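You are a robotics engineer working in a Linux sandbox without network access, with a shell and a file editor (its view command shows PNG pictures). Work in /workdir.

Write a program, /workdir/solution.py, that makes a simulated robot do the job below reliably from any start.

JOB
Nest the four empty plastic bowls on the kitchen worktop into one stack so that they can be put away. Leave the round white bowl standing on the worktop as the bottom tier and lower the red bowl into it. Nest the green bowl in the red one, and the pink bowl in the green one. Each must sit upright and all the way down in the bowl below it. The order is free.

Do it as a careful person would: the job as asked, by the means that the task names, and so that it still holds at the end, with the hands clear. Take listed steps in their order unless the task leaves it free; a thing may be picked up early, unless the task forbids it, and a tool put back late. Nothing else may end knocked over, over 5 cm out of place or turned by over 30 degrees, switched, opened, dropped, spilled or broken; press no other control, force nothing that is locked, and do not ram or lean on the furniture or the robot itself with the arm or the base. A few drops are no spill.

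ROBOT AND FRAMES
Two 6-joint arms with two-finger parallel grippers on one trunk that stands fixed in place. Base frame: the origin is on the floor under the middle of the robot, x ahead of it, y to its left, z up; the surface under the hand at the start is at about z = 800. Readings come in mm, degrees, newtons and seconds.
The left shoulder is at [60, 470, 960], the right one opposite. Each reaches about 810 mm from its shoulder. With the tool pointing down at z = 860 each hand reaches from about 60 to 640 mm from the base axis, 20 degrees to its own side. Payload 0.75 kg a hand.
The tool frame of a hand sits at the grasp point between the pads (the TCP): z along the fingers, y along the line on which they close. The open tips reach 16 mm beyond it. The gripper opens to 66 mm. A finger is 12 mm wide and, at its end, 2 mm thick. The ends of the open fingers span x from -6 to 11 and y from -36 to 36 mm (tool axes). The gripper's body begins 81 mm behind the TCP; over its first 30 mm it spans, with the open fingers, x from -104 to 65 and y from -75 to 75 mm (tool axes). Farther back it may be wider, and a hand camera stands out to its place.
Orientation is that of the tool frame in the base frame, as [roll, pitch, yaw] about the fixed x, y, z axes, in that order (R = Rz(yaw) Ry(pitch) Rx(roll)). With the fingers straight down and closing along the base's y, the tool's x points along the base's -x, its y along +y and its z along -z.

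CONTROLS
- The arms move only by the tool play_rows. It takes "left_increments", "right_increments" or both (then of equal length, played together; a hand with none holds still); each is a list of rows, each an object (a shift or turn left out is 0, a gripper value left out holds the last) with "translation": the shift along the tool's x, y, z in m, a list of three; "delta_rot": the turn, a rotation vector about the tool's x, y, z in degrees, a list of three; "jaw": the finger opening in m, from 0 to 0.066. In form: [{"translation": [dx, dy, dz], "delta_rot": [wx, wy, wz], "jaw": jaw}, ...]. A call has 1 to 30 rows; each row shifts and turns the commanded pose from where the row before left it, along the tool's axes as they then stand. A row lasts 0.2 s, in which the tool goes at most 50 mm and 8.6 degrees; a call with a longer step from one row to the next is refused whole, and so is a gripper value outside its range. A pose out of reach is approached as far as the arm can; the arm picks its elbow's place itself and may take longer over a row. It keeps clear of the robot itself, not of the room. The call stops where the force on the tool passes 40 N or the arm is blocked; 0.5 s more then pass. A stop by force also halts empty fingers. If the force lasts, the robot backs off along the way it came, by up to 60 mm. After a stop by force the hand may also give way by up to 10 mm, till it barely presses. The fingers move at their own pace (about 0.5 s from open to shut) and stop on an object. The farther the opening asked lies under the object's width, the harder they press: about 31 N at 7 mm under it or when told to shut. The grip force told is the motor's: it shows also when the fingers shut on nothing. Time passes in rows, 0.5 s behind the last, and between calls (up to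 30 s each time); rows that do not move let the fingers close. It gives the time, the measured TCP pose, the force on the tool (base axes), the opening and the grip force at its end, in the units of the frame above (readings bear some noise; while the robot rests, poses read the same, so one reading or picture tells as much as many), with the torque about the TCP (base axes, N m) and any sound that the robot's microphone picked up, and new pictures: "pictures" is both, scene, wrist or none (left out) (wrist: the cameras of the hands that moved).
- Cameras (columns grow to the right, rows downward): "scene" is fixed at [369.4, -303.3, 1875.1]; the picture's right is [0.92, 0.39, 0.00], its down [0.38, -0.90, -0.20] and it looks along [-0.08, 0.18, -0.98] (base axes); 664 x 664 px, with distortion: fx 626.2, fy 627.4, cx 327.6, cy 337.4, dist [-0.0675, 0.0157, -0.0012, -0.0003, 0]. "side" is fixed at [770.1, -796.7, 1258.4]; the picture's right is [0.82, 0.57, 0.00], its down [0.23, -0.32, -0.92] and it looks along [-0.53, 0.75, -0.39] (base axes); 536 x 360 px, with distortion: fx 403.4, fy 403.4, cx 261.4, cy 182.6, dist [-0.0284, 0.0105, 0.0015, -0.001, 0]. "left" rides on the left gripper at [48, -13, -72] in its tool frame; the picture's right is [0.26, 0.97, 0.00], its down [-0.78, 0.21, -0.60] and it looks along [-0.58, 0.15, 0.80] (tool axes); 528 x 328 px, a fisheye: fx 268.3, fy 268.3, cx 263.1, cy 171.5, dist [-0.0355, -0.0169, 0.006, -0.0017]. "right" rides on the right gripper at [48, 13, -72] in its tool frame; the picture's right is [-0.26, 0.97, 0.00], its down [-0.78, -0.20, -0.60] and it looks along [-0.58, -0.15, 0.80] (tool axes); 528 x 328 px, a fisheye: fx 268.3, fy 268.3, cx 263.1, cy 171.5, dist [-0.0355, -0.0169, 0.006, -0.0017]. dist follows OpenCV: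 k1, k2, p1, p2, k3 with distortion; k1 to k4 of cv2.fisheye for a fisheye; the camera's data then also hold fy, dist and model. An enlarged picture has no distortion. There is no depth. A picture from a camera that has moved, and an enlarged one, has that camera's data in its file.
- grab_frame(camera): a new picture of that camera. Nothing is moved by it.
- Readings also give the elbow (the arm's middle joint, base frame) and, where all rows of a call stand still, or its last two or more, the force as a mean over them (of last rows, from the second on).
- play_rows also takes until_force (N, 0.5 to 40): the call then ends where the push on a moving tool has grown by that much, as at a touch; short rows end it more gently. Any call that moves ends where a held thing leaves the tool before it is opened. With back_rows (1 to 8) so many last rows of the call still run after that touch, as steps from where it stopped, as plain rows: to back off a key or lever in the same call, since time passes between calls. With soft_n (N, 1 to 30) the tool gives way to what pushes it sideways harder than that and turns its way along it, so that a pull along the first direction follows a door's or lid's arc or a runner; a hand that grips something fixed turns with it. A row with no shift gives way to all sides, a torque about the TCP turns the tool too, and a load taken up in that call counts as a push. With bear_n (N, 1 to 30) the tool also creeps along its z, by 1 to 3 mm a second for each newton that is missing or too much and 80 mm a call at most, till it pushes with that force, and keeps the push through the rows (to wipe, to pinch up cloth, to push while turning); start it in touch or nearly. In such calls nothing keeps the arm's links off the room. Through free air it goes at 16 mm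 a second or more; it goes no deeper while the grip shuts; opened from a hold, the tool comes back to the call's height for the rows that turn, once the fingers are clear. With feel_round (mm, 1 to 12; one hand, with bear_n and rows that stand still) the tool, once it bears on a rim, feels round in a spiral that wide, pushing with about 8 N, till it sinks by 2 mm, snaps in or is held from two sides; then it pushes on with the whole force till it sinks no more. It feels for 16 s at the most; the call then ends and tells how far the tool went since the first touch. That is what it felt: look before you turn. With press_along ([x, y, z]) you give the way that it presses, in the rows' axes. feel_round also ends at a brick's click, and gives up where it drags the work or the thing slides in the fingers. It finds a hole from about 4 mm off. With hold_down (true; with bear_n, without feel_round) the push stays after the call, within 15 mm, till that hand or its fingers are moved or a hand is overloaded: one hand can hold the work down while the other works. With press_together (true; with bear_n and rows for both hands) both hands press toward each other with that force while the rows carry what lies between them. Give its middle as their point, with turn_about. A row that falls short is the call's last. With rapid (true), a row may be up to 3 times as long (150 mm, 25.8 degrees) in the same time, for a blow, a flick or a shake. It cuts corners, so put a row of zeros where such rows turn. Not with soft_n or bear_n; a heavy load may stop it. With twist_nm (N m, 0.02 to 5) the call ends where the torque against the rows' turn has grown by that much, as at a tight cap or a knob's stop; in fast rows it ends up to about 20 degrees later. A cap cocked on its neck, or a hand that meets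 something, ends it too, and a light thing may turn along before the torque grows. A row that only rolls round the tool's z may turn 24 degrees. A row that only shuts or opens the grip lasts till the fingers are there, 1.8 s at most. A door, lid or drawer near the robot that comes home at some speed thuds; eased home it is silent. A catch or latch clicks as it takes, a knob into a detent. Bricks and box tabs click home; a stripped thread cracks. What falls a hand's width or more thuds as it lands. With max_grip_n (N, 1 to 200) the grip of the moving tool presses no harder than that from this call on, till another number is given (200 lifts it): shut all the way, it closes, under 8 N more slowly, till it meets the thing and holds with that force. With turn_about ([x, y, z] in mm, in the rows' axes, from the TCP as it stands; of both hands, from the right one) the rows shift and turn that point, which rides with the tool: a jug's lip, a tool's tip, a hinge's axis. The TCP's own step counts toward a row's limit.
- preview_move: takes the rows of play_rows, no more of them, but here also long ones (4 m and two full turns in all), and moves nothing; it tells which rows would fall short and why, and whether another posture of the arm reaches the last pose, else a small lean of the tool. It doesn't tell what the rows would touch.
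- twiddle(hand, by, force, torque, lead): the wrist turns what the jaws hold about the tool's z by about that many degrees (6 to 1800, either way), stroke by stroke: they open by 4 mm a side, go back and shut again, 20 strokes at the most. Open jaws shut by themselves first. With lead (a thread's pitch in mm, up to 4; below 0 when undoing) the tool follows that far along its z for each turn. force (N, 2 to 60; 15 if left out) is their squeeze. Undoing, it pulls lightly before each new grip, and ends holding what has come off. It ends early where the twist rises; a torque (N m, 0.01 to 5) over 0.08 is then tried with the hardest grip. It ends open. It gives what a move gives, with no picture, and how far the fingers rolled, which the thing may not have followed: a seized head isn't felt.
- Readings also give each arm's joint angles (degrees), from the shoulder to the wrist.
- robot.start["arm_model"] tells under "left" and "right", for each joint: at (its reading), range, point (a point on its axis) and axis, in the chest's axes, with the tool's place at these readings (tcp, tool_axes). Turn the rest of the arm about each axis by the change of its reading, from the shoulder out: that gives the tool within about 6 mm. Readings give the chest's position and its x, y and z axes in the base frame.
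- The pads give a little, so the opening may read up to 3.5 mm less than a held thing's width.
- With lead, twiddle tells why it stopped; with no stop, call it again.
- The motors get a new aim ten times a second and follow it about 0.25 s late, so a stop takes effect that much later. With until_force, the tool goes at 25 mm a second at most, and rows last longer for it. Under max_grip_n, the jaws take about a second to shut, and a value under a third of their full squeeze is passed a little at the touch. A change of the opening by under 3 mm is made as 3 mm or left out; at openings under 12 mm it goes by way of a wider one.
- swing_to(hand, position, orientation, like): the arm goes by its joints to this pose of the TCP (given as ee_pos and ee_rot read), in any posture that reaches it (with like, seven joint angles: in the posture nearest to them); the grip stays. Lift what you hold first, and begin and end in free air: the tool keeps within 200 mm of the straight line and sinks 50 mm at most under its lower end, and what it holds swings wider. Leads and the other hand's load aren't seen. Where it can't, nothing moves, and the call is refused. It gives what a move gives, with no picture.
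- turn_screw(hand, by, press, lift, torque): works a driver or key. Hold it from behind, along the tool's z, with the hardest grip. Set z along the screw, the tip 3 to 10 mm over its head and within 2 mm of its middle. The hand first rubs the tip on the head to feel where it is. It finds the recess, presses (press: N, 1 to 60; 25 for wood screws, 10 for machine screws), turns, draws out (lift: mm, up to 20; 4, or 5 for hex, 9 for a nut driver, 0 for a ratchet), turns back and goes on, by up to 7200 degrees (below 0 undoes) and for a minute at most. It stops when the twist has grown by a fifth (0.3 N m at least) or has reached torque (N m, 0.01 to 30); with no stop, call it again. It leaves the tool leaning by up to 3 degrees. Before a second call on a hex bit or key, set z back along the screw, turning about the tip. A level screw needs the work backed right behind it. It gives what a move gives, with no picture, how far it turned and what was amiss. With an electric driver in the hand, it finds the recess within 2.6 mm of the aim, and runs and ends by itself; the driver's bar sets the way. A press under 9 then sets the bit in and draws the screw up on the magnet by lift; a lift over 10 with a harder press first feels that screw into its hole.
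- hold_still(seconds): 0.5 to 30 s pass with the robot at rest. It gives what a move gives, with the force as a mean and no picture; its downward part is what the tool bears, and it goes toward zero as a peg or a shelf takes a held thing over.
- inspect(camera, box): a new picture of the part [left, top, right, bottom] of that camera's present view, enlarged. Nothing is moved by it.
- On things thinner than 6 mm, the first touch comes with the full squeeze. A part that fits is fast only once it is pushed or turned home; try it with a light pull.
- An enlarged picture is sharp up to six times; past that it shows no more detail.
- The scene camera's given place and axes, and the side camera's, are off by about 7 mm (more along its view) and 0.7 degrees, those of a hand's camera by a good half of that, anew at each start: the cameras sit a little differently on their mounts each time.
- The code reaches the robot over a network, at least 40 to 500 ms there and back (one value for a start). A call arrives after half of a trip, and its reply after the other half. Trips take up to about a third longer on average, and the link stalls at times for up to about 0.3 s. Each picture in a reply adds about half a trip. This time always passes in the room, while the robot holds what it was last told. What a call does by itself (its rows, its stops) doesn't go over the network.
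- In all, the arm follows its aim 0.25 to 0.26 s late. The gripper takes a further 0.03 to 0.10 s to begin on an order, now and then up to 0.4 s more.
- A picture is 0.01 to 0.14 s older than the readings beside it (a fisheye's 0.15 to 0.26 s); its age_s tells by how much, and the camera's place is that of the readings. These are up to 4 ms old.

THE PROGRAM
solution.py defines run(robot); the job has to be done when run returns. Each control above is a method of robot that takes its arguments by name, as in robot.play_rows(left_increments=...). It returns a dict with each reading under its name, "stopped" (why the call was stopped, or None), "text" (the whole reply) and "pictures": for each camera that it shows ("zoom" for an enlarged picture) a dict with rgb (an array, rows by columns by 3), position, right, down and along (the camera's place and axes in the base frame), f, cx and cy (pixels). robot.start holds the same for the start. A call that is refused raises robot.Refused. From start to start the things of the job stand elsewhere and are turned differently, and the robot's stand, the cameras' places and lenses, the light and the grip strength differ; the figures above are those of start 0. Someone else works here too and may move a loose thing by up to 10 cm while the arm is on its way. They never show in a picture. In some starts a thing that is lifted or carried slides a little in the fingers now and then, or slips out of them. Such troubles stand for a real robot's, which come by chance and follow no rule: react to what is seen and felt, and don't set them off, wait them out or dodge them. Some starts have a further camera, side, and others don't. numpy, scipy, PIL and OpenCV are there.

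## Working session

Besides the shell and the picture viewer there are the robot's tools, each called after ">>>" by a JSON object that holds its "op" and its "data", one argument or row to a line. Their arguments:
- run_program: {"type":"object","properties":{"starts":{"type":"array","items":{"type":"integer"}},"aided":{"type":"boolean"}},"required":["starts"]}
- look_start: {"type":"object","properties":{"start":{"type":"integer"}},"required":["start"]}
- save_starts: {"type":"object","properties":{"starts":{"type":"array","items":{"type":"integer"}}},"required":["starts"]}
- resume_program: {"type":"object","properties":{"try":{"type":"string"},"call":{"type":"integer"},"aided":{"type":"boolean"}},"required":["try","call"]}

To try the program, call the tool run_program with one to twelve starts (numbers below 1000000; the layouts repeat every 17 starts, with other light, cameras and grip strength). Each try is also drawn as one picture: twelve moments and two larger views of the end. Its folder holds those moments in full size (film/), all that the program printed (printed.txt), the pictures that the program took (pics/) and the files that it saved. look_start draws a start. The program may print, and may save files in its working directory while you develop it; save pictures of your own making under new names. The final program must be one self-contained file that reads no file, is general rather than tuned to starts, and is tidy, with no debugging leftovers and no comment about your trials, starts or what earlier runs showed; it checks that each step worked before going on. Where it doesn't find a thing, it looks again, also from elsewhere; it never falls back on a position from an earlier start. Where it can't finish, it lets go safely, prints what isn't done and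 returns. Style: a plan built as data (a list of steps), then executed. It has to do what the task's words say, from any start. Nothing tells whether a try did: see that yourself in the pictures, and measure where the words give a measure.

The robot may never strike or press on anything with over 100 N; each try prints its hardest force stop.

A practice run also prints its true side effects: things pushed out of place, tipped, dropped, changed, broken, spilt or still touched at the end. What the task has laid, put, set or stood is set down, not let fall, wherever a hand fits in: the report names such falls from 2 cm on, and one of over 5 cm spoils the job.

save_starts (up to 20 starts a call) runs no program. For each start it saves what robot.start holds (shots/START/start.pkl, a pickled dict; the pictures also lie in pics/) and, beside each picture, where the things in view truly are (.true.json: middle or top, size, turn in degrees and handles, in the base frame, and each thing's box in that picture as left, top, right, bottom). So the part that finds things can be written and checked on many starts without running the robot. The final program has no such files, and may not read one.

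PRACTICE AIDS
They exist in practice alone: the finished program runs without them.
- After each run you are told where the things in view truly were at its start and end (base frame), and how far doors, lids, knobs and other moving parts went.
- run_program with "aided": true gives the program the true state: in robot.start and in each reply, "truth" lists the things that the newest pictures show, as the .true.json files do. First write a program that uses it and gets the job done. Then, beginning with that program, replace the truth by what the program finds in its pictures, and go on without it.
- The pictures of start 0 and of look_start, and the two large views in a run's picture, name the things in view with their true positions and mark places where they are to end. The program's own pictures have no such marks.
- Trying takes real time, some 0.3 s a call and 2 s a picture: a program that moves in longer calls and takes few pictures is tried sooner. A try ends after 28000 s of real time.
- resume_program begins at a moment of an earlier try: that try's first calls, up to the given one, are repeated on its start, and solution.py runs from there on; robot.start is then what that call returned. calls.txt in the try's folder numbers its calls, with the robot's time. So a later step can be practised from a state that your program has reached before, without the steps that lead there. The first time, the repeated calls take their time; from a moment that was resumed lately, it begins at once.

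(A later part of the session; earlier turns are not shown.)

>>> {"op": "run_program", "data": {
  "starts": [0,1,2,3,4,5],
  "aided": true
}}

```text
start 0: the program ran to its end; ended at 115 s after 83 calls; force stops 0; side effects: none; picture: runs/007_start0/film.png
truly, at the start (base frame, mm): soup bowl middle [414.0, -336.0, 830.0], turned -141.0 degrees; soup bowl middle [405.0, -100.0, 836.0], turned -90.0 degrees; dessert bowl middle [383.0, 89.0, 828.0], turned -85.0 degrees; coconut bowl middle [400.0, 250.0, 831.0], turned -90.0 degrees
truly, at the end (base frame, mm): soup bowl middle [389.0, -96.0, 835.0], turned -110.0 degrees; soup bowl middle [389.0, -96.0, 836.0], turned -91.0 degrees; dessert bowl middle [389.0, -96.0, 837.0], turned -111.0 degrees; coconut bowl middle [389.0, -96.0, 849.0], turned -111.0 degrees
pink None
[ 56  79.7] sight    l pink  sh 0.74/0.80 at [394.3 254.2 854.2] n [2.4 1.2] err [-5.7  4.2 -7. ] tilt 0
[ 58  82.4] sight    l pink  sh 0.68/0.70 at [401.7 256.7 857.6] n [-0.  -0.1] err [ 1.7  6.7 -3.7] tilt 0
[ 61  85.4] sight    l pink  sh 0.70/0.71 at [402.7 256.7 857.7] n [-0.1 -0.2] err [ 2.7  6.7 -3.6] tilt 0
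[ 61  85.4] before shut [ 0.5  2.  -0.3]
[ 62  86.7] shut     2.0 | r[ 399 -106  864]t0y-107 w[ 399 -106  871]t0y-88 g[ 399 -106  865]t0y-109 p[400 252 861]t1y-88
[ 64  88.3] held     l pink  sh 0.26/0.43 at [392.3 268.9 882.1] n [0.8 0.9] err [ 4.3  6.9 -4.1] tilt 1 depth 12.2 tool [ 7.7 62.3 26.9] [ 1.  19.8] w 2.0
[ 64  88.3] STEP     nest left pink None
[ 65  90.2] lifted    | r[ 399 -106  864]t0y-107 w[ 399 -106  871]t0y-88 g[ 399 -106  865]t0y-109 p[388 266 948]t1y-86
[ 68  95.9] held     l pink  sh 0.25/0.44 at [ 398.8 -100.7  950. ] n [ 0.5 -2.2] err [ 1.8  7.3 -0.3] tilt 2 depth 17.1 tool [ 5.5 61.6 24.1] [ 0.3 21.7] w 2.0
[ 68  95.9] base     l white sh 0.18/0.18 at [400.  -98.5 867.9] n [ 0. -0.] err [ 1.   7.5 -3.3] tilt 0 rel [-1.2 -2.1 82. ] true [-2. -2. 79.]
[ 73 101.8] held     l pink  sh 0.25/0.44 at [399.2 -98.  903.6] n [ 0.8 -0.2] err [ 3.2  8.  -0.7] tilt 0 depth 16.9 tool [ 5.7 61.6 24.2] [ 0.5 21.6] w 2.0
[ 73 101.8] base     l white sh 0.15/0.15 at [402.1 -99.2 867.9] n [0. 0.] err [ 3.1  6.8 -3.4] tilt 0 rel [-2.9  1.2 35.7] true [-3.  0. 33.]
[ 77 106.4] base     l white sh 0.14/0.16 at [402.6 -99.  868.2] n [ 0. -0.] err [ 3.6  7.  -3. ] tilt 0 rel [ 0.5  0.8 14. ] true [ 1. -1. 12.]
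[ 77 106.4] gap      3.0 [0.5 0.8 5.5]
[ 77 106.4] release   | r[ 399 -106  864]t0y-107 w[ 399 -106  871]t0y-88 g[ 399 -106  865]t0y-109 p[ 400 -107  883]t2y-113
[ 78 107.6] opened    | r[ 397 -104  865]t2y-108 w[ 397 -105  872]t2y-89 g[ 397 -104  867]t3y-109 p[ 397 -103  884]t3y-112
[ 79 109.7] out      [ -0.  -10.1 -27.4] | r[389 -96 864]t0y-110 w[389 -96 871]t0y-91 g[389 -96 865]t0y-111 p[389 -96 879]t0y-111
[ 79 109.7] STEP     check left pink None
[ 81 111.3] after    l pink  sh 0.74/0.78 at [390.6 -88.2 877. ] n [0.1 1. ] err [ 1.6  7.8 -2.3] tilt 0
[ 81 111.3] after    l white sh 0.45/0.53 at [390.4 -88.1 869.5] n [0.1 0.1] err [ 1.4  7.9 -1.7] tilt 0 rel [ 0.2 -0.1  7.5] true [0. 0. 8.]
[ 83 115.1] overhead pink [379.3 -89.1 863.1] 0.91
[ 83 115.1] ring     (array([379. , -91.8, 871.9]), np.float64(0.83))
[ 83 115.1] survey   pink | r[389 -96 864]t0y-110 w[389 -96 871]t0y-91 g[389 -96 865]t0y-111 p[389 -96 879]t0y-111

start 1: the program ran to its end; ended at 116 s after 85 calls; force stops 0; side effects: none; picture: runs/007_start1/film.png
truly, at the start (base frame, mm): soup bowl middle [428.0, -360.0, 830.0], turned -151.0 degrees; soup bowl middle [405.0, -100.0, 836.0], turned -90.0 degrees; dessert bowl middle [400.0, 80.0, 828.0], turned -90.0 degrees; coconut bowl middle [400.0, 250.0, 831.0], turned -90.0 degrees
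truly, at the end (base frame, mm): soup bowl middle [396.0, -104.0, 834.0], turned -114.0 degrees; soup bowl middle [396.0, -104.0, 836.0], turned -88.0 degrees; dessert bowl middle [396.0, -105.0, 836.0], turned -113.0 degrees; coconut bowl middle [396.0, -105.0, 848.0], turned -113.0 degrees
 at [401.7 250.7 862.6] n [-2.1  0.1] err [1.7 0.7 1.3] tilt 0
[ 64  88.7] sight    l pink  sh 0.85/0.85 at [397.6 248.8 859.4] n [0.1 0.2] err [-2.4 -1.2 -1.8] tilt 0
[ 66  90.6] sight    l pink  sh 0.81/0.82 at [398.1 247.8 859.7] n [-0.1 -0.1] err [-1.9 -2.2 -1.6] tilt 0
[ 66  90.6] before shut [-0.5  2.7 -1.2]
[ 67  91.8] shut     2.2 | r[ 397 -108  863]t0y-114 w[ 398 -108  871]t0y-88 g[ 397 -107  864]t0y-113 p[399 253 862]t3y-87
[ 69  93.4] held     l pink  sh 0.31/0.54 at [382.5 262.1 884.7] n [1.9 0.5] err [-0.5 -1.9 -1.5] tilt 2 depth 16.7 tool [ 6.2 62.1 23.1] [ 1.3 20.5] w 2.2
[ 69  93.4] STEP     nest left pink None
[ 70  95.3] lifted    | r[ 397 -108  863]t0y-114 w[ 398 -108  871]t0y-88 g[ 397 -107  864]t0y-113 p[382 266 946]t0y-86
[ 74 101.9] held     l pink  sh 0.32/0.54 at [ 398.3 -110.7  945.9] n [-0.  -0.3] err [-0.7 -2.7 -1.3] tilt 1 depth 15.6 tool [ 6.3 62.  24.2] [ 1.  20.5] w 2.2
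[ 74 101.9] base     l white sh 0.20/0.23 at [ 395.6 -109.3  869.9] n [ 0. -0.] err [-2.4 -1.3 -1.3] tilt 0 rel [ 2.7 -1.4 76. ] true [ 1.  0. 76.]
[ 77 105.0] held     l pink  sh 0.31/0.54 at [ 396.9 -108.4  911.9] n [ 0. -0.] err [-1.1 -2.4 -1.4] tilt 0 depth 15.9 tool [ 6.4 62.  24.1] [ 1.2 20.6] w 2.2
[ 77 105.0] base     l white sh 0.19/0.20 at [ 395.8 -110.1  870.4] n [ 0. -0.] err [-2.2 -2.1 -0.9] tilt 0 rel [ 1.1  1.7 41.5] true [ 0.  2. 42.]
[ 79 106.8] base     l white sh 0.21/0.22 at [ 395.6 -110.3  871.5] n [-0. -0.] err [-2.4 -2.3  0.3] tilt 0 rel [ 1.2  0.4 11.8] true [ 0.  1. 14.]
[ 79 106.8] gap      3.0 [1.2 0.4 3.3]
[ 79 106.8] release   | r[ 397 -108  863]t0y-114 w[ 398 -108  871]t0y-88 g[ 397 -107  864]t0y-113 p[ 398 -107  885]t0y-114
[ 80 108.4] opened    | r[ 397 -108  863]t0y-114 w[ 398 -108  871]t0y-88 g[ 397 -108  864]t0y-113 p[ 397 -108  878]t0y-113
[ 81 110.4] out      [  0.1  -7.3 -29.8] | r[ 396 -104  863]t0y-114 w[ 396 -104  871]t0y-88 g[ 396 -105  864]t0y-113 p[ 396 -105  878]t0y-113
[ 81 110.4] STEP     check left pink None
[ 83 112.0] after    l pink  sh 0.82/0.85 at [ 393.6 -105.   876. ] n [-0.5  0.8] err [-2.4  0.  -2.2] tilt 0
[ 83 112.0] after    l white sh 0.43/0.58 at [ 393.9 -104.5  870.1] n [-0.2 -0.1] err [-2.1 -0.5 -1.1] tilt 0 rel [-0.3 -0.5  5.9] true [ 0. -1.  7.]
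[ 85 115.7] overhead pink [ 399.1 -102.   863.6] 1.0
[ 85 115.7] ring     (array([ 399.9, -103.8,  872.1]), np.float64(0.81))
[ 85 115.7] survey   pink | r[ 396 -104  863]t0y-114 w[ 396 -104  871]t0y-88 g[ 396 -105  864]t0y-113 p[ 396 -105  878]t0y-113

start 2: the program ran to its end; ended at 135 s after 88 calls; force stops 0; side effects: none; picture: runs/007_start2/film.png
truly, at the start (base frame, mm): soup bowl middle [474.0, -374.0, 830.0], turned -171.0 degrees; soup bowl middle [466.0, -142.0, 836.0], turned 21.0 degrees; dessert bowl middle [436.0, 61.0, 828.0], turned -88.0 degrees; coconut bowl middle [455.0, 315.0, 831.0], turned -85.0 degrees
truly, at the end (base frame, mm): soup bowl middle [441.0, -135.0, 834.0], turned -157.0 degrees; soup bowl middle [444.0, -136.0, 836.0], turned 23.0 degrees; dessert bowl middle [441.0, -135.0, 836.0], turned -121.0 degrees; coconut bowl middle [441.0, -135.0, 854.0], turned -110.0 degrees
truly, parts that move: bike handlebar turns from -60 (shut) to 60 (open) degrees: -42 at the start, -42 to -42 on the way, -42 at the end
 316.8 858.2] n [-0.5 -1.6] err [-3.9  1.8 -3.1] tilt 0
[ 63  97.1] sight    l pink  sh 0.66/0.66 at [452.  313.2 859.2] n [0.1 0.1] err [-3.  -1.8 -2.1] tilt 0
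[ 67 101.5] sight    l pink  sh 0.67/0.67 at [452.8 313.5 859.5] n [0.2 0.4] err [-2.2 -1.5 -1.7] tilt 0
[ 67 101.5] before shut [-0.3  1.7 -1.1]
[ 68 103.3] shut     2.1 | r[ 453 -147  863]t0y-157 w[ 455 -147  871]t0y24 g[ 453 -147  864]t0y-121 p[460 324 863]t5y-74
[ 70 105.0] held     l pink  sh 0.23/0.36 at [442.1 330.3 889.4] n [3.1 3.1] err [-1.9  0.3  0.1] tilt 5 depth 19.9 tool [13.6 60.4 22.1] [ 4.5 21.9] w 2.1
[ 70 105.0] STEP     nest left pink None
[ 71 107.2] lifted    | r[ 453 -147  863]t0y-157 w[ 455 -147  871]t0y24 g[ 453 -147  864]t0y-121 p[440 334 942]t1y-71
[ 76 116.9] held     l pink  sh 0.25/0.36 at [ 455.8 -147.7  935. ] n [-3.6  5.8] err [-3.2  3.3 -2.2] tilt 7 depth 16.7 tool [14.  61.  24.5] [ 4.4 21.2] w 2.1
[ 76 116.9] base     l white sh 0.15/0.16 at [ 455.6 -146.3  869.1] n [ 0. -0.] err [ 0.6  0.7 -2.2] tilt 0 rel [ 0.2 -1.4 65.9] true [ 4. -4. 66.]
[ 80 122.2] held     l pink  sh 0.23/0.36 at [ 456.4 -145.4  910.1] n [-2.3  3.9] err [-2.6  2.6 -1.2] tilt 5 depth 17.7 tool [14.  60.9 23.9] [ 4.5 21.4] w 2.1
[ 80 122.2] base     l white sh 0.14/0.14 at [ 455.  -146.9  869.2] n [ 0. -0.] err [-0.   0.1 -2. ] tilt 0 rel [ 1.5  1.6 40.9] true [ 4. -1. 40.]
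[ 82 124.4] base     l white sh 0.12/0.12 at [ 454.2 -147.7  869.5] n [ 0. -0.] err [-0.8 -0.7 -1.8] tilt 0 rel [ 0.6  1.6 14.1] true [ 2. -1. 14.]
[ 82 124.4] gap      4.149918429892182 [0.6 1.6 5.6]
[ 82 124.4] release   | r[ 455 -147  863]t0y-156 w[ 455 -147  871]t0y24 g[ 455 -147  864]t0y-120 p[ 457 -148  885]t4y-109
[ 83 126.0] opened    | r[ 454 -146  863]t1y-156 w[ 455 -147  871]t0y24 g[ 453 -145  866]t3y-120 p[ 453 -146  886]t6y-109
[ 84 128.1] out      [ -2.9 -11.6 -24.5] | r[ 441 -135  863]t0y-157 w[ 444 -136  871]t0y23 g[ 441 -135  864]t0y-121 p[ 441 -135  884]t2y-110
[ 84 128.1] STEP     check left pink None
[ 86 129.9] after    l pink  sh 0.70/0.75 at [ 440.9 -132.8  881.5] n [0.1 0.7] err [-0.1  2.2 -2.8] tilt 2
[ 86 129.9] after    l white sh 0.38/0.42 at [ 443.3 -134.5  869.8] n [-0.1 -0.2] err [-0.7  1.5 -1.4] tilt 0 rel [-2.4  1.7 11.7] true [-3.  1. 13.]
[ 88 134.4] overhead pink [ 455.5 -115.2  861.7] 0.71
[ 88 134.4] ring     (array([ 456.9, -116.8,  872.6]), np.float64(0.79))
[ 88 134.4] survey   pink | r[ 441 -135  863]t0y-157 w[ 444 -136  871]t0y23 g[ 441 -135  864]t0y-121 p[ 441 -135  884]t2y-110

start 3: the program ran to its end; ended at 146 s after 107 calls; force stops 0; side effects: none; picture: runs/007_start3/film.png
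truly, at the start (base frame, mm): soup bowl middle [500.0, -401.0, 830.0], turned -83.0 degrees; soup bowl middle [587.0, -120.0, 836.0], turned -103.0 degrees; dessert bowl middle [450.0, 80.0, 828.0], turned -90.0 degrees; coconut bowl middle [446.0, 316.0, 831.0], turned -179.0 degrees
truly, at the end (base frame, mm): soup bowl middle [561.0, -130.0, 834.0], turned -54.0 degrees; soup bowl middle [561.0, -130.0, 836.0], turned -97.0 degrees; dessert bowl middle [562.0, -130.0, 836.0], turned -122.0 degrees; coconut bowl middle [562.0, -130.0, 848.0], turned 130.0 degrees
truly, parts that move: bike handlebar turns from -60 (shut) to 60 (open) degrees: -42 at the start, -42 to -42 on the way, -42 at the end
 [-1.7 -1. ] err [ 4.3 -6.1 -9.4] tilt 2
[ 78 113.6] sight    r pink  sh 0.82/0.82 at [495.8 236.6 849.6] n [0.2 0.1] err [  1.8  -3.4 -12.6] tilt 2
[ 83 117.3] sight    r pink  sh 0.83/0.87 at [489.9 238.2 852.5] n [0.1 0.4] err [-4.1 -1.8 -9.8] tilt 2
[ 83 117.3] before shut [ -4.8 -13.5  13.1]
[ 88 121.9] shut     3.6 | r[ 566 -129  863]t0y-57 w[ 567 -129  871]t0y-100 g[ 566 -129  864]t0y-126 p[502 231 885]t25y159
[ 90 123.5] held     r pink  sh 0.23/0.55 at [458.3 187.  875.8] n [ -9.5 -11.4] err [-21.7 -16.   -5.4] tilt 23 depth 26.1 tool [ -3.4 -58.3  21.6] [ -2.1 -27.2] w 3.6
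[ 90 123.5] STEP     nest right pink None
[ 91 125.4] lifted    | r[ 566 -129  863]t0y-57 w[ 567 -129  871]t0y-100 g[ 566 -129  864]t0y-126 p[473 205 949]t21y161
[ 93 129.4] held     r pink  sh 0.28/0.47 at [ 586.3 -125.9  932.3] n [-1.  -8.7] err [-2.7 -7.9 -8.9] tilt 10 depth 6.2 tool [ 10.5 -60.7  36.2] [  2.4 -22.6] w 3.6
[ 93 129.4] base     r white sh 0.17/0.17 at [ 564.2 -130.2  863.6] n [ 0. -0.] err [-2.8 -1.2 -7.7] tilt 0 rel [22.1  4.3 68.8] true [22. 11. 70.]
[ 98 134.8] held     r pink  sh 0.27/0.46 at [ 562.2 -129.6  905.2] n [ 0.3 -0.1] err [ 0.2 -6.6 -6. ] tilt 1 depth 5.9 tool [ 10.5 -60.7  36.4] [  2.5 -22.5] w 3.6
[ 98 134.8] base     r white sh 0.17/0.17 at [ 568.2 -133.4  863.8] n [0. 0.] err [ 1.2 -4.4 -7.4] tilt 0 rel [-6.1  3.8 41.4] true [-5.  6. 40.]
[101 137.7] base     r white sh 0.19/0.29 at [ 569.  -135.4  871.4] n [-0.4 -0.1] err [ 1.  -7.4  0.1] tilt 0 rel [0.1 2.4 3.6] true [ 2.  1. 11.]
[101 137.7] gap      3.0 [ 0.1  2.4 -4.9]
[101 137.7] release   | r[ 568 -128  863]t0y-56 w[ 568 -128  871]t0y-99 g[ 569 -128  864]t0y-124 p[ 570 -127  882]t3y133
[102 139.4] opened    | r[ 569 -128  863]t0y-56 w[ 568 -128  871]t0y-99 g[ 569 -128  864]t0y-124 p[ 569 -128  878]t0y128
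[103 141.4] out      [  1.7   8.9 -32.3] | r[ 561 -130  863]t0y-54 w[ 561 -130  871]t0y-97 g[ 562 -130  864]t0y-122 p[ 562 -130  878]t0y130
[103 141.4] STEP     check right pink None
[105 142.8] after    r pink  sh 0.78/0.83 at [ 561.9 -137.5  870. ] n [ 0.5 -0.9] err [-0.1 -7.5 -8.3] tilt 0
[105 142.8] after    r white sh 0.44/0.56 at [ 561.  -136.4  862.5] n [ 0.3 -0.1] err [ 0.  -6.4 -8.7] tilt 0 rel [ 0.8 -1.1  7.4] true [1. 0. 7.]
[107 146.2] overhead pink [ 555.5 -138.4  861.7] 0.59
[107 146.2] ring     (array([ 553.4, -138.9,  872.5]), np.float64(0.78))
[107 146.2] survey   pink | r[ 561 -130  863]t0y-54 w[ 561 -130  871]t0y-97 g[ 562 -130  864]t0y-122 p[ 562 -130  878]t0y130

start 4: the program ran to its end; ended at 165 s after 107 calls; force stops 0; side effects: none; picture: runs/007_start4/film.png
truly, at the start (base frame, mm): soup bowl middle [521.0, -333.0, 830.0], turned -89.0 degrees; soup bowl middle [536.0, -150.0, 836.0], turned -84.0 degrees; dessert bowl middle [496.0, 51.0, 828.0], turned 117.0 degrees; coconut bowl middle [501.0, 293.0, 831.0], turned -117.0 degrees
truly, at the end (base frame, mm): soup bowl middle [522.0, -159.0, 834.0], turned -63.0 degrees; soup bowl middle [523.0, -160.0, 836.0], turned -85.0 degrees; dessert bowl middle [522.0, -159.0, 837.0], turned 86.0 degrees; coconut bowl middle [522.0, -159.0, 848.0], turned -130.0 degrees
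62.2] n [ 0.6 -0.1] err [-5.8  6.1  0.9] tilt 0
[ 87 135.8] sight    r pink  sh 0.68/0.74 at [501.  216.8 864.7] n [-0.8  0.5] err [-7.   4.8  3.5] tilt 0
[ 89 138.0] sight    r pink  sh 0.59/0.73 at [500.8 217.8 865.9] n [0.1 0.4] err [-7.2  5.8  4.7] tilt 0
[ 89 138.0] before shut [-1.   0.7 -0.8]
[ 90 139.6] shut     2.4 | r[ 523 -158  863]t1y-63 w[ 524 -159  871]t0y-85 g[ 523 -158  867]t1y91 p[503 219 883]t24y-108
[ 92 141.3] held     r pink  sh 0.23/0.53 at [471.9 190.5 885.2] n [-16.  -17.3] err [-15.1  -1.5   1. ] tilt 23 depth 15.8 tool [ -7.8 -61.7  22.9] [ -4.  -19.1] w 2.4
[ 92 141.3] STEP     nest right pink None
[ 93 143.7] lifted    | r[ 523 -158  863]t1y-63 w[ 524 -159  871]t0y-85 g[ 523 -158  867]t1y91 p[481 200 946]t20y-104
[ 96 149.4] held     r pink  sh 0.29/0.53 at [ 520.4 -153.3  950.8] n [ 0.7 -0.1] err [-1.6  4.7 -0.5] tilt 2 depth 7.1 tool [ -8.  -61.4  32.3] [ -3.6 -19.8] w 2.1
[ 96 149.4] base     r white sh 0.21/0.23 at [ 519.9 -155.   872.3] n [ 0.1 -0.1] err [-4.1  4.   1.1] tilt 0 rel [ 0.5  1.7 78.4] true [-2.  1. 80.]
[ 99 153.3] held     r pink  sh 0.28/0.53 at [ 519.9 -153.9  914.3] n [-0.2 -0.4] err [-2.1  5.1 -0.9] tilt 1 depth 6.7 tool [ -8.1 -61.4  32.4] [ -3.5 -19.6] w 2.1
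[ 99 153.3] base     r white sh 0.23/0.24 at [ 520.3 -154.6  872.3] n [0.1 0. ] err [-3.7  4.4  1.1] tilt 0 rel [-0.4  0.7 42. ] true [-2.  0. 44.]
[101 155.5] base     r white sh 0.27/0.28 at [ 520.7 -154.   872.3] n [0. 0.] err [-3.3  5.   1. ] tilt 0 rel [-0.4 -0.2 12.9] true [-2. -1. 14.]
[101 155.5] gap      3.0 [-0.4 -0.2  4.4]
[101 155.5] release   | r[ 523 -158  863]t1y-63 w[ 524 -159  871]t0y-85 g[ 523 -158  867]t1y91 p[ 522 -160  885]t1y-130
[102 157.0] opened    | r[ 523 -158  863]t1y-63 w[ 524 -159  871]t0y-85 g[ 523 -158  867]t1y91 p[ 523 -158  880]t1y-125
[103 159.2] out      [  0.7   5.8 -34.9] | r[ 522 -159  863]t1y-63 w[ 523 -160  871]t0y-85 g[ 522 -159  865]t1y86 p[ 522 -159  878]t1y-130
[103 159.2] STEP     check right pink None
[105 160.7] after    r pink  sh 0.77/0.88 at [ 517.8 -154.2  880.8] n [ 0.3 -2.2] err [-4.2  4.8  2.6] tilt 1
[105 160.7] after    r white sh 0.53/0.57 at [ 518.1 -154.   873.2] n [ 0.2 -0.3] err [-4.9  6.   2. ] tilt 0 rel [-0.3 -0.1  7.6] true [-1.  1.  7.]
[107 164.1] overhead pink [ 534.7 -143.6  862. ] 0.79
[107 164.1] ring     (array([ 535.6, -147.1,  872.4]), np.float64(0.97))
[107 164.1] survey   pink | r[ 522 -159  863]t1y-63 w[ 523 -160  871]t0y-85 g[ 522 -159  865]t1y86 p[ 522 -159  878]t1y-130

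start 5: the program ran to its end; ended at 121 s after 83 calls; force stops 0; side effects: none; picture: runs/007_start5/film.png
truly, at the start (base frame, mm): soup bowl middle [536.0, -328.0, 830.0], turned -94.0 degrees; soup bowl middle [455.0, -100.0, 836.0], turned -90.0 degrees; dessert bowl middle [450.0, 80.0, 828.0], turned -90.0 degrees; coconut bowl middle [453.0, 275.0, 831.0], turned -80.0 degrees
truly, at the end (base frame, mm): soup bowl middle [437.0, -102.0, 834.0], turned -79.0 degrees; soup bowl middle [437.0, -102.0, 836.0], turned -85.0 degrees; dessert bowl middle [437.0, -103.0, 836.0], turned -114.0 degrees; coconut bowl middle [437.0, -103.0, 848.0], turned -114.0 degrees
 0.89/0.90 at [453.9 274.4 866.2] n [-1.5  2.4] err [ 0.9 -0.6  5. ] tilt 0
[ 61  90.7] sight    l pink  sh 0.74/0.74 at [452.5 278.2 861.4] n [ 0.1 -0.3] err [-0.5  3.2  0.1] tilt 0
[ 66  96.0] sight    l pink  sh 0.78/0.79 at [453.1 276.7 861.4] n [-0.  -0.1] err [0.1 1.7 0.1] tilt 0
[ 66  96.0] before shut [-1.3  1.9  0.2]
[ 67  97.4] shut     2.2 | r[ 440 -109  863]t0y-80 w[ 440 -108  871]t0y-86 g[ 440 -109  864]t0y-115 p[451 275 862]t2y-81
[ 69  99.1] held     l pink  sh 0.33/0.53 at [436.3 283.6 883.4] n [ 0.9 -1.2] err [2.3 0.6 0.2] tilt 2 depth 13.3 tool [ 1.  62.2 26.2] [-0.5 20.2] w 2.1
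[ 69  99.1] STEP     nest left pink None
[ 70 101.3] lifted    | r[ 440 -109  863]t0y-80 w[ 440 -108  871]t0y-86 g[ 440 -109  864]t0y-115 p[430 286 945]t1y-81
[ 73 107.4] held     l pink  sh 0.33/0.56 at [ 444.9 -105.2  952.5] n [-0.1 -0.6] err [-0.1 -3.2  4.3] tilt 1 depth 14.4 tool [ 0.6 61.9 25.9] [-0.7 20.9] w 2.1
[ 73 107.4] base     l white sh 0.19/0.21 at [ 438.2 -108.8  871.3] n [ 0. -0.] err [-1.8 -0.8  0. ] tilt 0 rel [ 6.7  3.6 81.2] true [ 5.  6. 77.]
[ 75 109.6] held     l pink  sh 0.32/0.56 at [ 439.5 -109.   916.7] n [0.1 0.1] err [ 0.5 -2.   2.5] tilt 0 depth 14.6 tool [ 0.6 61.9 25.8] [-0.6 20.9] w 2.1
[ 75 109.6] base     l white sh 0.17/0.17 at [ 439.3 -109.6  871.6] n [ 0. -0.] err [-0.7 -1.6  0.4] tilt 0 rel [ 0.2  0.5 45.1] true [-1.  1. 43.]
[ 77 111.8] base     l white sh 0.19/0.19 at [ 440.5 -109.9  872.1] n [-0. -0.] err [ 0.5 -1.9  0.8] tilt 0 rel [-0.9 -0.1 13.6] true [ 0.  0. 12.]
[ 77 111.8] gap      3.0 [-0.9 -0.1  5.1]
[ 77 111.8] release   | r[ 440 -109  863]t0y-80 w[ 440 -108  871]t0y-86 g[ 440 -109  864]t0y-115 p[ 440 -108  883]t0y-112
[ 78 113.1] opened    | r[ 440 -109  863]t0y-80 w[ 440 -108  871]t0y-86 g[ 440 -109  864]t0y-114 p[ 440 -109  878]t1y-114
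[ 79 115.2] out      [ -1.1  -9.3 -28.3] | r[ 437 -102  863]t0y-79 w[ 437 -102  871]t0y-85 g[ 437 -103  864]t0y-114 p[ 437 -103  878]t0y-114
[ 79 115.2] STEP     check left pink None
[ 81 116.9] after    l pink  sh 0.76/0.82 at [ 436.3 -103.5  879.1] n [-0.5  1.6] err [-0.7 -0.5  0.8] tilt 0
[ 81 116.9] after    l white sh 0.48/0.56 at [ 436.5 -102.2  873.2] n [0.2 0. ] err [-0.5 -0.2  2. ] tilt 0 rel [-0.2 -1.2  5.9] true [ 0. -1.  7.]
[ 83 120.9] overhead pink [412.  -82.9 862.7] 1.0
[ 83 120.9] ring     (array([412.5, -85.6, 872.8]), np.float64(0.92))
[ 83 120.9] survey   pink | r[ 437 -102  863]t0y-79 w[ 437 -102  871]t0y-85 g[ 437 -103  864]t0y-114 p[ 437 -103  878]t0y-114
```

```bash
cd /workdir; for s in 0 1 2; do echo "=== $s"; cut -c1-200 runs/007_start$s/printed.txt | grep -v 'overhead\|ring\|sight\|STEP\|after\|lifted'; done
```

```text
=== 0
[  7  17.7] survey   white | r[ 414 -336  859]t0y-141 w[ 405 -100  871]t0y-90 g[383  89 856]t0y-85 p[400 250 861]t0y-90
[ 13  25.6] before shut [-0.6 -2.  -0.5]
[ 14  26.9] shut     2.3 | r[ 412 -334  860]t2y-138 w[ 405 -100  871]t0y-90 g[383  89 856]t0y-85 p[400 250 861]t0y-90
[ 16  28.6] held     r red   sh 0.33/0.57 at [ 398.3 -349.2  883.1] n [1.  2.6] err [ 5.3 -8.2 -0.2] tilt 4 depth 12.2 tool [ -2.6 -64.2  29.7] [ -2.3 -21.2] w 2.0
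[ 20  35.1] held     r red   sh 0.32/0.56 at [ 409.6 -113.9  953.8] n [0.8 1.1] err [ 5.6 -3.9  3.6] tilt 1 depth 16.2 tool [ -2.4 -63.4  27.4] [ -2.4 -22.7] w 2.0
[ 20  35.1] base     r white sh 0.23/0.27 at [ 411.2 -105.2  873.6] n [-0.  0.] err [ 6.2 -5.2  2.4] tilt 0 rel [-1.5 -8.7 80.2] true [ -1. -10.  79.]
[ 23  38.7] held     r red   sh 0.32/0.56 at [ 410.4 -103.8  899.8] n [-0.4 -0.2] err [ 8.4 -5.8  2.6] tilt 0 depth 14.7 tool [ -2.3 -63.6  28.4] [ -2.7 -22.3] w 2.0
[ 23  38.7] base     r white sh 0.20/0.23 at [ 412.  -107.   874.6] n [-0.  0.] err [ 7.  -7.   3.4] tilt 0 rel [-1.6  3.3 25.2] true [-3.  2. 26.]
[ 25  40.4] base     r white sh 0.23/0.26 at [ 412.4 -108.5  874.5] n [-0.  0.] err [ 7.4 -8.5  3.2] tilt 0 rel [-1.   1.9  8.8] true [-2.  0.  9.]
[ 25  40.4] gap      12.879168662316147 [-1.   1.9 15.3]
[ 25  40.4] release   | r[ 403 -100  880]t1y-109 w[ 405 -100  871]t0y-90 g[383  89 856]t0y-85 p[400 250 861]t0y-90
[ 26  41.7] opened    | r[407 -97 869]t3y-109 w[ 405 -101  871]t1y-90 g[383  89 856]t0y-85 p[400 250 861]t0y-90
[ 27  43.7] out      [  0.1   4.3 -39. ] | r[ 403 -104  864]t1y-108 w[ 403 -104  871]t0y-89 g[383  89 856]t0y-85 p[400 250 861]t0y-90
[ 36  55.1] before shut [-1.9 -0.6 -0.6]
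[ 37  56.4] shut     2.3 | r[ 403 -104  864]t1y-108 w[ 403 -104  871]t0y-89 g[390  88 859]t5y-94 p[400 250 861]t0y-90
[ 39  58.0] held     r green sh 0.28/0.47 at [389.6  70.1 874.3] n [ 4.7 -1. ] err [ 7.6 -3.9  3.6] tilt 5 depth 14.5 tool [ 11.5 -59.2  26.2] [  4.4 -21.4] w 2.0
[ 44  64.9] held     r green sh 0.27/0.47 at [412.7 -97.8 950.8] n [0.9 0. ] err [ 1.7 -5.8  3. ] tilt 1 depth 16.1 tool [ 11.4 -58.9  25.5] [  4.6 -22.2] w 2.0
[ 44  64.9] base     r white sh 0.17/0.18 at [ 401.9 -108.6  874.8] n [ 0. -0.] err [-1.1 -4.6  3.5] tilt 0 rel [10.8 10.7 76. ] true [ 8.  12.  76.5]
[ 47  68.6] held     r green sh 0.27/0.47 at [ 401.3 -108.1  906.7] n [-0.5 -0. ] err [ 1.3 -6.1  3. ] tilt 1 depth 16.1 tool [ 11.1 -58.9  25.5] [  4.4 -22.2] w 2.0
[ 47  68.6] base     r white sh 0.17/0.17 at [ 404.6 -110.8  874.6] n [-0. -0.] err [ 1.6 -6.8  3.4] tilt 0 rel [-3.2  2.7 32.1] true [-3.   2.  32.5]
[ 49  70.5] base     r white sh 0.18/0.20 at [ 405.5 -110.6  873.6] n [ 0.1 -0. ] err [ 2.5 -6.6  2.3] tilt 0 rel [-1.   1.1  9.6] true [-1.   2.   8.5]
[ 49  70.5] gap      13.475769600806757 [-1.   1.1 15.1]
[ 49  70.5] release   | r[ 403 -104  864]t1y-108 w[ 403 -104  871]t0y-89 g[ 402 -102  880]t0y-108 p[400 250 861]t0y-90
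[ 50  71.6] opened    | r[ 402 -104  864]t2y-108 w[ 402 -104  871]t1y-89 g[ 403 -103  866]t1y-109 p[400 250 861]t0y-90
[ 51  73.6] out      [  0.4   3.5 -40.1] | r[ 399 -106  864]t0y-107 w[ 399 -106  871]t0y-88 g[ 399 -106  865]t0y-109 p[400 250 861]t0y-90
[ 61  85.4] before shut [ 0.5  2.  -0.3]
[ 62  86.7] shut     2.0 | r[ 399 -106  864]t0y-107 w[ 399 -106  871]t0y-88 g[ 399 -106  865]t0y-109 p[400 252 861]t1y-88
[ 64  88.3] held     l pink  sh 0.26/0.43 at [392.3 268.9 882.1] n [0.8 0.9] err [ 4.3  6.9 -4.1] tilt 1 depth 12.2 tool [ 7.7 62.3 26.9] [ 1.  19.8] w 2.0
[ 68  95.9] held     l pink  sh 0.25/0.44 at [ 398.8 -100.7  950. ] n [ 0.5 -2.2] err [ 1.8  7.3 -0.3] tilt 2 depth 17.1 tool [ 5.5 61.6 24.1] [ 0.3 21.7] w 2.0
[ 68  95.9] base     l white sh 0.18/0.18 at [400.  -98.5 867.9] n [ 0. -0.] err [ 1.   7.5 -3.3] tilt 0 rel [-1.2 -2.1 82. ] true [-2. -2. 79.]
[ 73 101.8] held     l pink  sh 0.25/0.44 at [399.2 -98.  903.6] n [ 0.8 -0.2] err [ 3.2  8.  -0.7] tilt 0 depth 16.9 tool [ 5.7 61.6 24.2] [ 0.5 21.6] w 2.0
[ 73 101.8] base     l white sh 0.15/0.15 at [402.1 -99.2 867.9] n [0. 0.] err [ 3.1  6.8 -3.4] tilt 0 rel [-2.9  1.2 35.7] true [-3.  0. 33.]
[ 77 106.4] base     l white sh 0.14/0.16 at [402.6 -99.  868.2] n [ 0. -0.] err [ 3.6  7.  -3. ] tilt 0 rel [ 0.5  0.8 14. ] true [ 1. -1. 12.]
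[ 77 106.4] gap      3.0 [0.5 0.8 5.5]
[ 77 106.4] release   | r[ 399 -106  864]t0y-107 w[ 399 -106  871]t0y-88 g[ 399 -106  865]t0y-109 p[ 400 -107  883]t2y-113
[ 78 107.6] opened    | r[ 397 -104  865]t2y-108 w[ 397 -105  872]t2y-89 g[ 397 -104  867]t3y-109 p[ 397 -103  884]t3y-112
[ 79 109.7] out      [ -0.  -10.1 -27.4] | r[389 -96 864]t0y-110 w[389 -96 871]t0y-91 g[389 -96 865]t0y-111 p[389 -96 879]t0y-111
[ 83 115.1] survey   pink | r[389 -96 864]t0y-110 w[389 -96 871]t0y-91 g[389 -96 865]t0y-111 p[389 -96 879]t0y-111
=== 1
[  7  17.9] survey   white | r[ 428 -360  859]t0y-151 w[ 405 -100  871]t0y-90 g[400  80 856]t0y-90 p[400 250 861]t0y-90
[ 17  30.2] before shut [ 0.1 -0.3 -0.3]
[ 18  31.7] shut     2.2 | r[ 426 -356  860]t3y-146 w[ 405 -100  871]t0y-90 g[400  80 856]t0y-90 p[400 250 861]t0y-90
[ 20  33.4] held     r red   sh 0.23/0.42 at [ 409.5 -365.1  879.2] n [0.5 4. ] err [ 1.5 -2.1 -3.1] tilt 4 depth 12.5 tool [ -3.  -64.2  29.1] [ -3.3 -20.9] w 2.2
[ 24  39.8] held     r red   sh 0.23/0.42 at [ 404.1 -108.   952.9] n [1.6 0.9] err [ 1.1 -4.   1.7] tilt 1 depth 18.1 tool [ -3.4 -63.2  25.8] [ -2.5 -22.9] w 2.2
[ 24  39.8] base     r white sh 0.14/0.15 at [ 406.8 -103.6  869.7] n [-0. -0.] err [ 1.8 -3.6 -1.6] tilt 0 rel [-2.7 -4.4 83.3] true [-2. -4. 80.]
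[ 27  43.5] held     r red   sh 0.23/0.42 at [ 406.8 -102.5  897.4] n [-0.5  0.2] err [ 0.8 -3.5  1.2] tilt 1 depth 17.2 tool [ -3.3 -63.3  26.5] [ -2.8 -22.7] w 2.2
[ 27  43.5] base     r white sh 0.13/0.13 at [ 407.1 -102.9  869.8] n [0. 0.] err [ 2.1 -2.9 -1.5] tilt 0 rel [-0.3  0.3 27.6] true [ 1.  1. 25.]
[ 29  45.2] base     r white sh 0.14/0.17 at [ 407.9 -103.2  871. ] n [-0.1 -0.1] err [ 2.9 -3.2 -0.3] tilt 0 rel [-1.   1.5  8.6] true [1. 3. 7.]
[ 29  45.2] gap      15.0 [-1.   1.5 15.1]
[ 29  45.2] release   | r[406 -97 878]t1y-113 w[ 405 -100  871]t0y-90 g[400  80 856]t0y-90 p[400 250 861]t0y-90
[ 30  46.7] opened    | r[407 -97 870]t2y-115 w[ 405 -101  871]t1y-91 g[400  80 856]t0y-90 p[400 250 861]t0y-90
[ 31  48.7] out      [  1.9   7.  -38.7] | r[ 402 -106  863]t0y-116 w[ 402 -106  871]t0y-90 g[400  80 856]t0y-90 p[400 250 861]t0y-90
[ 40  60.2] before shut [-1.2 -4.6 -3.2]
[ 42  62.4] shut     2.2 | r[ 402 -106  863]t0y-116 w[ 402 -106  871]t0y-90 g[409  80 859]t6y-100 p[400 250 861]t0y-90
[ 44  64.0] held     r green sh 0.22/0.35 at [404.8  62.4 873.9] n [ 4.8 -1.3] err [ 4.8 -4.6  3.1] tilt 6 depth 14.4 tool [ 12.8 -59.1  26.3] [  5.1 -21.3] w 2.2
[ 49  70.7] held     r green sh 0.27/0.35 at [415.2 -96.2 950.4] n [-0.2 -1.9] err [ 3.2 -6.2 -0.3] tilt 1 depth 11.3 tool [ 15.2 -58.8  28.7] [  5.8 -20.5] w 2.2
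[ 49  70.7] base     r white sh 0.12/0.12 at [ 404.  -110.   873.2] n [-0. -0.] err [ 2.  -4.   1.9] tilt 0 rel [11.2 13.8 77.3] true [10.  16.  79.5]
[ 52  74.3] held     r green sh 0.22/0.36 at [ 400.4 -108.9  902.6] n [0.3 2. ] err [ 0.4 -2.9  1.9] tilt 2 depth 14.8 tool [ 12.4 -58.9  26.4] [  4.9 -21.8] w 2.2
[ 52  74.3] base     r white sh 0.12/0.12 at [ 403.1 -109.7  873.3] n [0. 0.] err [ 1.1 -3.7  2. ] tilt 0 rel [-2.8  0.8 29.3] true [-2.   0.  29.5]
[ 55  77.2] base     r white sh 0.12/0.13 at [ 403.5 -110.1  873. ] n [ 0. -0.] err [ 1.5 -4.1  1.7] tilt 0 rel [-0.8  1.4  7.9] true [0.  2.  8.5]
[ 55  77.2] gap      12.394372002084538 [-0.8  1.4 13.4]
[ 55  77.2] release   | r[ 402 -106  863]t0y-116 w[ 402 -106  871]t0y-90 g[ 402 -104  880]t1y-113 p[400 250 861]t0y-90
[ 56  78.3] opened    | r[ 402 -106  863]t1y-115 w[ 402 -106  871]t1y-90 g[ 403 -106  865]t1y-113 p[400 250 861]t0y-90
[ 57  80.4] out      [  1.4   4.7 -37.8] | r[ 397 -108  863]t0y-114 w[ 398 -108  871]t0y-88 g[ 397 -107  864]t0y-113 p[400 250 861]t0y-90
[ 66  90.6] before shut [-0.5  2.7 -1.2]
[ 67  91.8] shut     2.2 | r[ 397 -108  863]t0y-114 w[ 398 -108  871]t0y-88 g[ 397 -107  864]t0y-113 p[399 253 862]t3y-87
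[ 69  93.4] held     l pink  sh 0.31/0.54 at [382.5 262.1 884.7] n [1.9 0.5] err [-0.5 -1.9 -1.5] tilt 2 depth 16.7 tool [ 6.2 62.1 23.1] [ 1.3 20.5] w 2.2
[ 74 101.9] held     l pink  sh 0.32/0.54 at [ 398.3 -110.7  945.9] n [-0.  -0.3] err [-0.7 -2.7 -1.3] tilt 1 depth 15.6 tool [ 6.3 62.  24.2] [ 1.  20.5] w 2.2
[ 74 101.9] base     l white sh 0.20/0.23 at [ 395.6 -109.3  869.9] n [ 0. -0.] err [-2.4 -1.3 -1.3] tilt 0 rel [ 2.7 -1.4 76. ] true [ 1.  0. 76.]
[ 77 105.0] held     l pink  sh 0.31/0.54 at [ 396.9 -108.4  911.9] n [ 0. -0.] err [-1.1 -2.4 -1.4] tilt 0 depth 15.9 tool [ 6.4 62.  24.1] [ 1.2 20.6] w 2.2
[ 77 105.0] base     l white sh 0.19/0.20 at [ 395.8 -110.1  870.4] n [ 0. -0.] err [-2.2 -2.1 -0.9] tilt 0 rel [ 1.1  1.7 41.5] true [ 0.  2. 42.]
[ 79 106.8] base     l white sh 0.21/0.22 at [ 395.6 -110.3  871.5] n [-0. -0.] err [-2.4 -2.3  0.3] tilt 0 rel [ 1.2  0.4 11.8] true [ 0.  1. 14.]
[ 79 106.8] gap      3.0 [1.2 0.4 3.3]
[ 79 106.8] release   | r[ 397 -108  863]t0y-114 w[ 398 -108  871]t0y-88 g[ 397 -107  864]t0y-113 p[ 398 -107  885]t0y-114
[ 80 108.4] opened    | r[ 397 -108  863]t0y-114 w[ 398 -108  871]t0y-88 g[ 397 -108  864]t0y-113 p[ 397 -108  878]t0y-113
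[ 81 110.4] out      [  0.1  -7.3 -29.8] | r[ 396 -104  863]t0y-114 w[ 396 -104  871]t0y-88 g[ 396 -105  864]t0y-113 p[ 396 -105  878]t0y-113
[ 85 115.7] survey   pink | r[ 396 -104  863]t0y-114 w[ 396 -104  871]t0y-88 g[ 396 -105  864]t0y-113 p[ 396 -105  878]t0y-113
=== 2
[  7  18.4] survey   white | r[ 474 -374  859]t0y-171 w[ 466 -142  871]t0y21 g[436  61 856]t0y-88 p[455 315 861]t0y-85
[ 14  29.2] before shut [-2.6 -2.7 -0.4]
[ 18  34.1] shut     2.4 | r[ 478 -383  862]t5y179 w[ 466 -142  871]t0y21 g[436  61 856]t0y-88 p[455 315 861]t0y-85
[ 20  35.8] held     r red   sh 0.25/0.44 at [ 461.1 -388.   888.1] n [ 3.3 -2.9] err [-0.9 -1.   0.8] tilt 5 depth 18.8 tool [ 12.7 -63.   24.7] [  3.7 -22.4] w 2.1
[ 24  42.4] held     r red   sh 0.25/0.45 at [ 472.7 -143.9  938.3] n [-0.5 -0.3] err [ 0.7 -1.9 -0.9] tilt 1 depth 6.2 tool [ 16.9 -62.4  36.6] [  3.9 -21.8] w 2.1
[ 24  42.4] base     r white sh 0.16/0.21 at [ 466.4 -142.9  871.9] n [0. 0.] err [ 0.4 -0.9  0.6] tilt 0 rel [ 6.3 -1.  66.4] true [ 6.  0. 68.]
[ 27  46.1] held     r red   sh 0.27/0.44 at [ 465.6 -141.7  898.6] n [ 0.3 -0.6] err [ 0.6 -1.7 -0.6] tilt 1 depth 5.6 tool [ 17.4 -62.4  37. ] [  4.4 -21.6] w 2.1
[ 27  46.1] base     r white sh 0.17/0.17 at [ 465.7 -141.6  872. ] n [0. 0.] err [-0.3  0.4  0.8] tilt 0 rel [-0.1 -0.2 26.6] true [-1.  2. 28.]
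[ 29  48.2] base     r white sh 0.39/0.40 at [ 466.6 -140.8  871.2] n [0.  0.1] err [ 0.6  1.2 -0.1] tilt 0 rel [ 0.4 -2.4 -0.3] true [ 0. -1.  0.]
[ 29  48.2] gap      4.9238855099765715 [ 0.4 -2.4  6.2]
[ 29  48.2] release   | r[ 466 -143  871]t2y-158 w[ 466 -142  871]t0y21 g[436  61 856]t0y-88 p[455 315 861]t0y-85
[ 30  50.1] opened    | r[ 466 -141  864]t1y-157 w[ 463 -142  872]t2y23 g[436  61 856]t0y-88 p[455 315 861]t0y-85
[ 31  52.3] out      [ -1.8   4.9 -38.2] | r[ 459 -143  863]t0y-158 w[ 459 -144  871]t0y24 g[436  61 856]t0y-88 p[455 315 861]t0y-85
[ 40  65.1] before shut [-2.2  0.1 -1.1]
[ 41  66.6] shut     3.5 | r[ 459 -143  863]t0y-158 w[ 459 -144  871]t0y24 g[443  59 859]t4y-96 p[455 315 861]t0y-85
[ 43  68.3] held     r green sh 0.25/0.49 at [434.3  46.1 872.6] n [ 3.3 -0.7] err [ 0.3 -0.9  0.9] tilt 4 depth 18.4 tool [  8.9 -59.8  21.8] [  3.7 -21.1] w 3.5
[ 49  77.0] held     r green sh 0.27/0.49 at [ 465.1 -140.6  946.6] n [-0.5 -0.2] err [-0.9 -0.6  0.8] tilt 1 depth 17.2 tool [  9.  -59.8  23. ] [  3.7 -21.1] w 3.5
[ 49  77.0] base     r white sh 0.17/0.19 at [ 458.6 -144.2  871.1] n [0. 0.] err [-0.4 -0.2 -0.2] tilt 0 rel [ 6.4  3.6 75.5] true [ 7.   4.  74.5]
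[ 51  79.6] held     r green sh 0.28/0.49 at [ 458.5 -142.5  903.7] n [0.2 0. ] err [-1.5  0.5  1.9] tilt 1 depth 18.4 tool [  8.5 -59.6  22.2] [  3.7 -21.5] w 3.5
[ 51  79.6] base     r white sh 0.15/0.18 at [ 458.8 -143.4  871.2] n [0. 0.] err [-0.2  0.6 -0. ] tilt 0 rel [-0.3  0.9 32.4] true [ 1.   1.  30.5]
[ 53  81.6] base     r white sh 0.20/0.21 at [ 458.9 -142.5  870.7] n [ 0. -0.] err [-0.1  1.5 -0.6] tilt 0 rel [0.5 0.3 8.5] true [3.  1.  6.5]
[ 53  81.6] gap      15.0 [ 0.5  0.3 14. ]
[ 53  81.6] release   | r[ 459 -143  863]t0y-158 w[ 459 -144  871]t0y24 g[ 462 -143  878]t0y-113 p[455 315 861]t0y-85
[ 54  83.5] opened    | r[ 458 -143  864]t2y-157 w[ 458 -144  871]t0y24 g[ 461 -145  868]t4y-117 p[455 315 861]t0y-85
[ 55  85.6] out      [  0.8   5.4 -40.9] | r[ 453 -147  863]t0y-157 w[ 455 -147  871]t0y24 g[ 453 -147  864]t0y-121 p[455 315 861]t0y-85
[ 67 101.5] before shut [-0.3  1.7 -1.1]
[ 68 103.3] shut     2.1 | r[ 453 -147  863]t0y-157 w[ 455 -147  871]t0y24 g[ 453 -147  864]t0y-121 p[460 324 863]t5y-74
[ 70 105.0] held     l pink  sh 0.23/0.36 at [442.1 330.3 889.4] n [3.1 3.1] err [-1.9  0.3  0.1] tilt 5 depth 19.9 tool [13.6 60.4 22.1] [ 4.5 21.9] w 2.1
[ 76 116.9] held     l pink  sh 0.25/0.36 at [ 455.8 -147.7  935. ] n [-3.6  5.8] err [-3.2  3.3 -2.2] tilt 7 depth 16.7 tool [14.  61.  24.5] [ 4.4 21.2] w 2.1
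[ 76 116.9] base     l white sh 0.15/0.16 at [ 455.6 -146.3  869.1] n [ 0. -0.] err [ 0.6  0.7 -2.2] tilt 0 rel [ 0.2 -1.4 65.9] true [ 4. -4. 66.]
[ 80 122.2] held     l pink  sh 0.23/0.36 at [ 456.4 -145.4  910.1] n [-2.3  3.9] err [-2.6  2.6 -1.2] tilt 5 depth 17.7 tool [14.  60.9 23.9] [ 4.5 21.4] w 2.1
[ 80 122.2] base     l white sh 0.14/0.14 at [ 455.  -146.9  869.2] n [ 0. -0.] err [-0.   0.1 -2. ] tilt 0 rel [ 1.5  1.6 40.9] true [ 4. -1. 40.]
[ 82 124.4] base     l white sh 0.12/0.12 at [ 454.2 -147.7  869.5] n [ 0. -0.] err [-0.8 -0.7 -1.8] tilt 0 rel [ 0.6  1.6 14.1] true [ 2. -1. 14.]
[ 82 124.4] gap      4.149918429892182 [0.6 1.6 5.6]
[ 82 124.4] release   | r[ 455 -147  863]t0y-156 w[ 455 -147  871]t0y24 g[ 455 -147  864]t0y-120 p[ 457 -148  885]t4y-109
[ 83 126.0] opened    | r[ 454 -146  863]t1y-156 w[ 455 -147  871]t0y24 g[ 453 -145  866]t3y-120 p[ 453 -146  886]t6y-109
[ 84 128.1] out      [ -2.9 -11.6 -24.5] | r[ 441 -135  863]t0y-157 w[ 444 -136  871]t0y23 g[ 441 -135  864]t0y-121 p[ 441 -135  884]t2y-110
[ 88 134.4] survey   pink | r[ 441 -135  863]t0y-157 w[ 444 -136  871]t0y23 g[ 441 -135  864]t0y-121 p[ 441 -135  884]t2y-110
```

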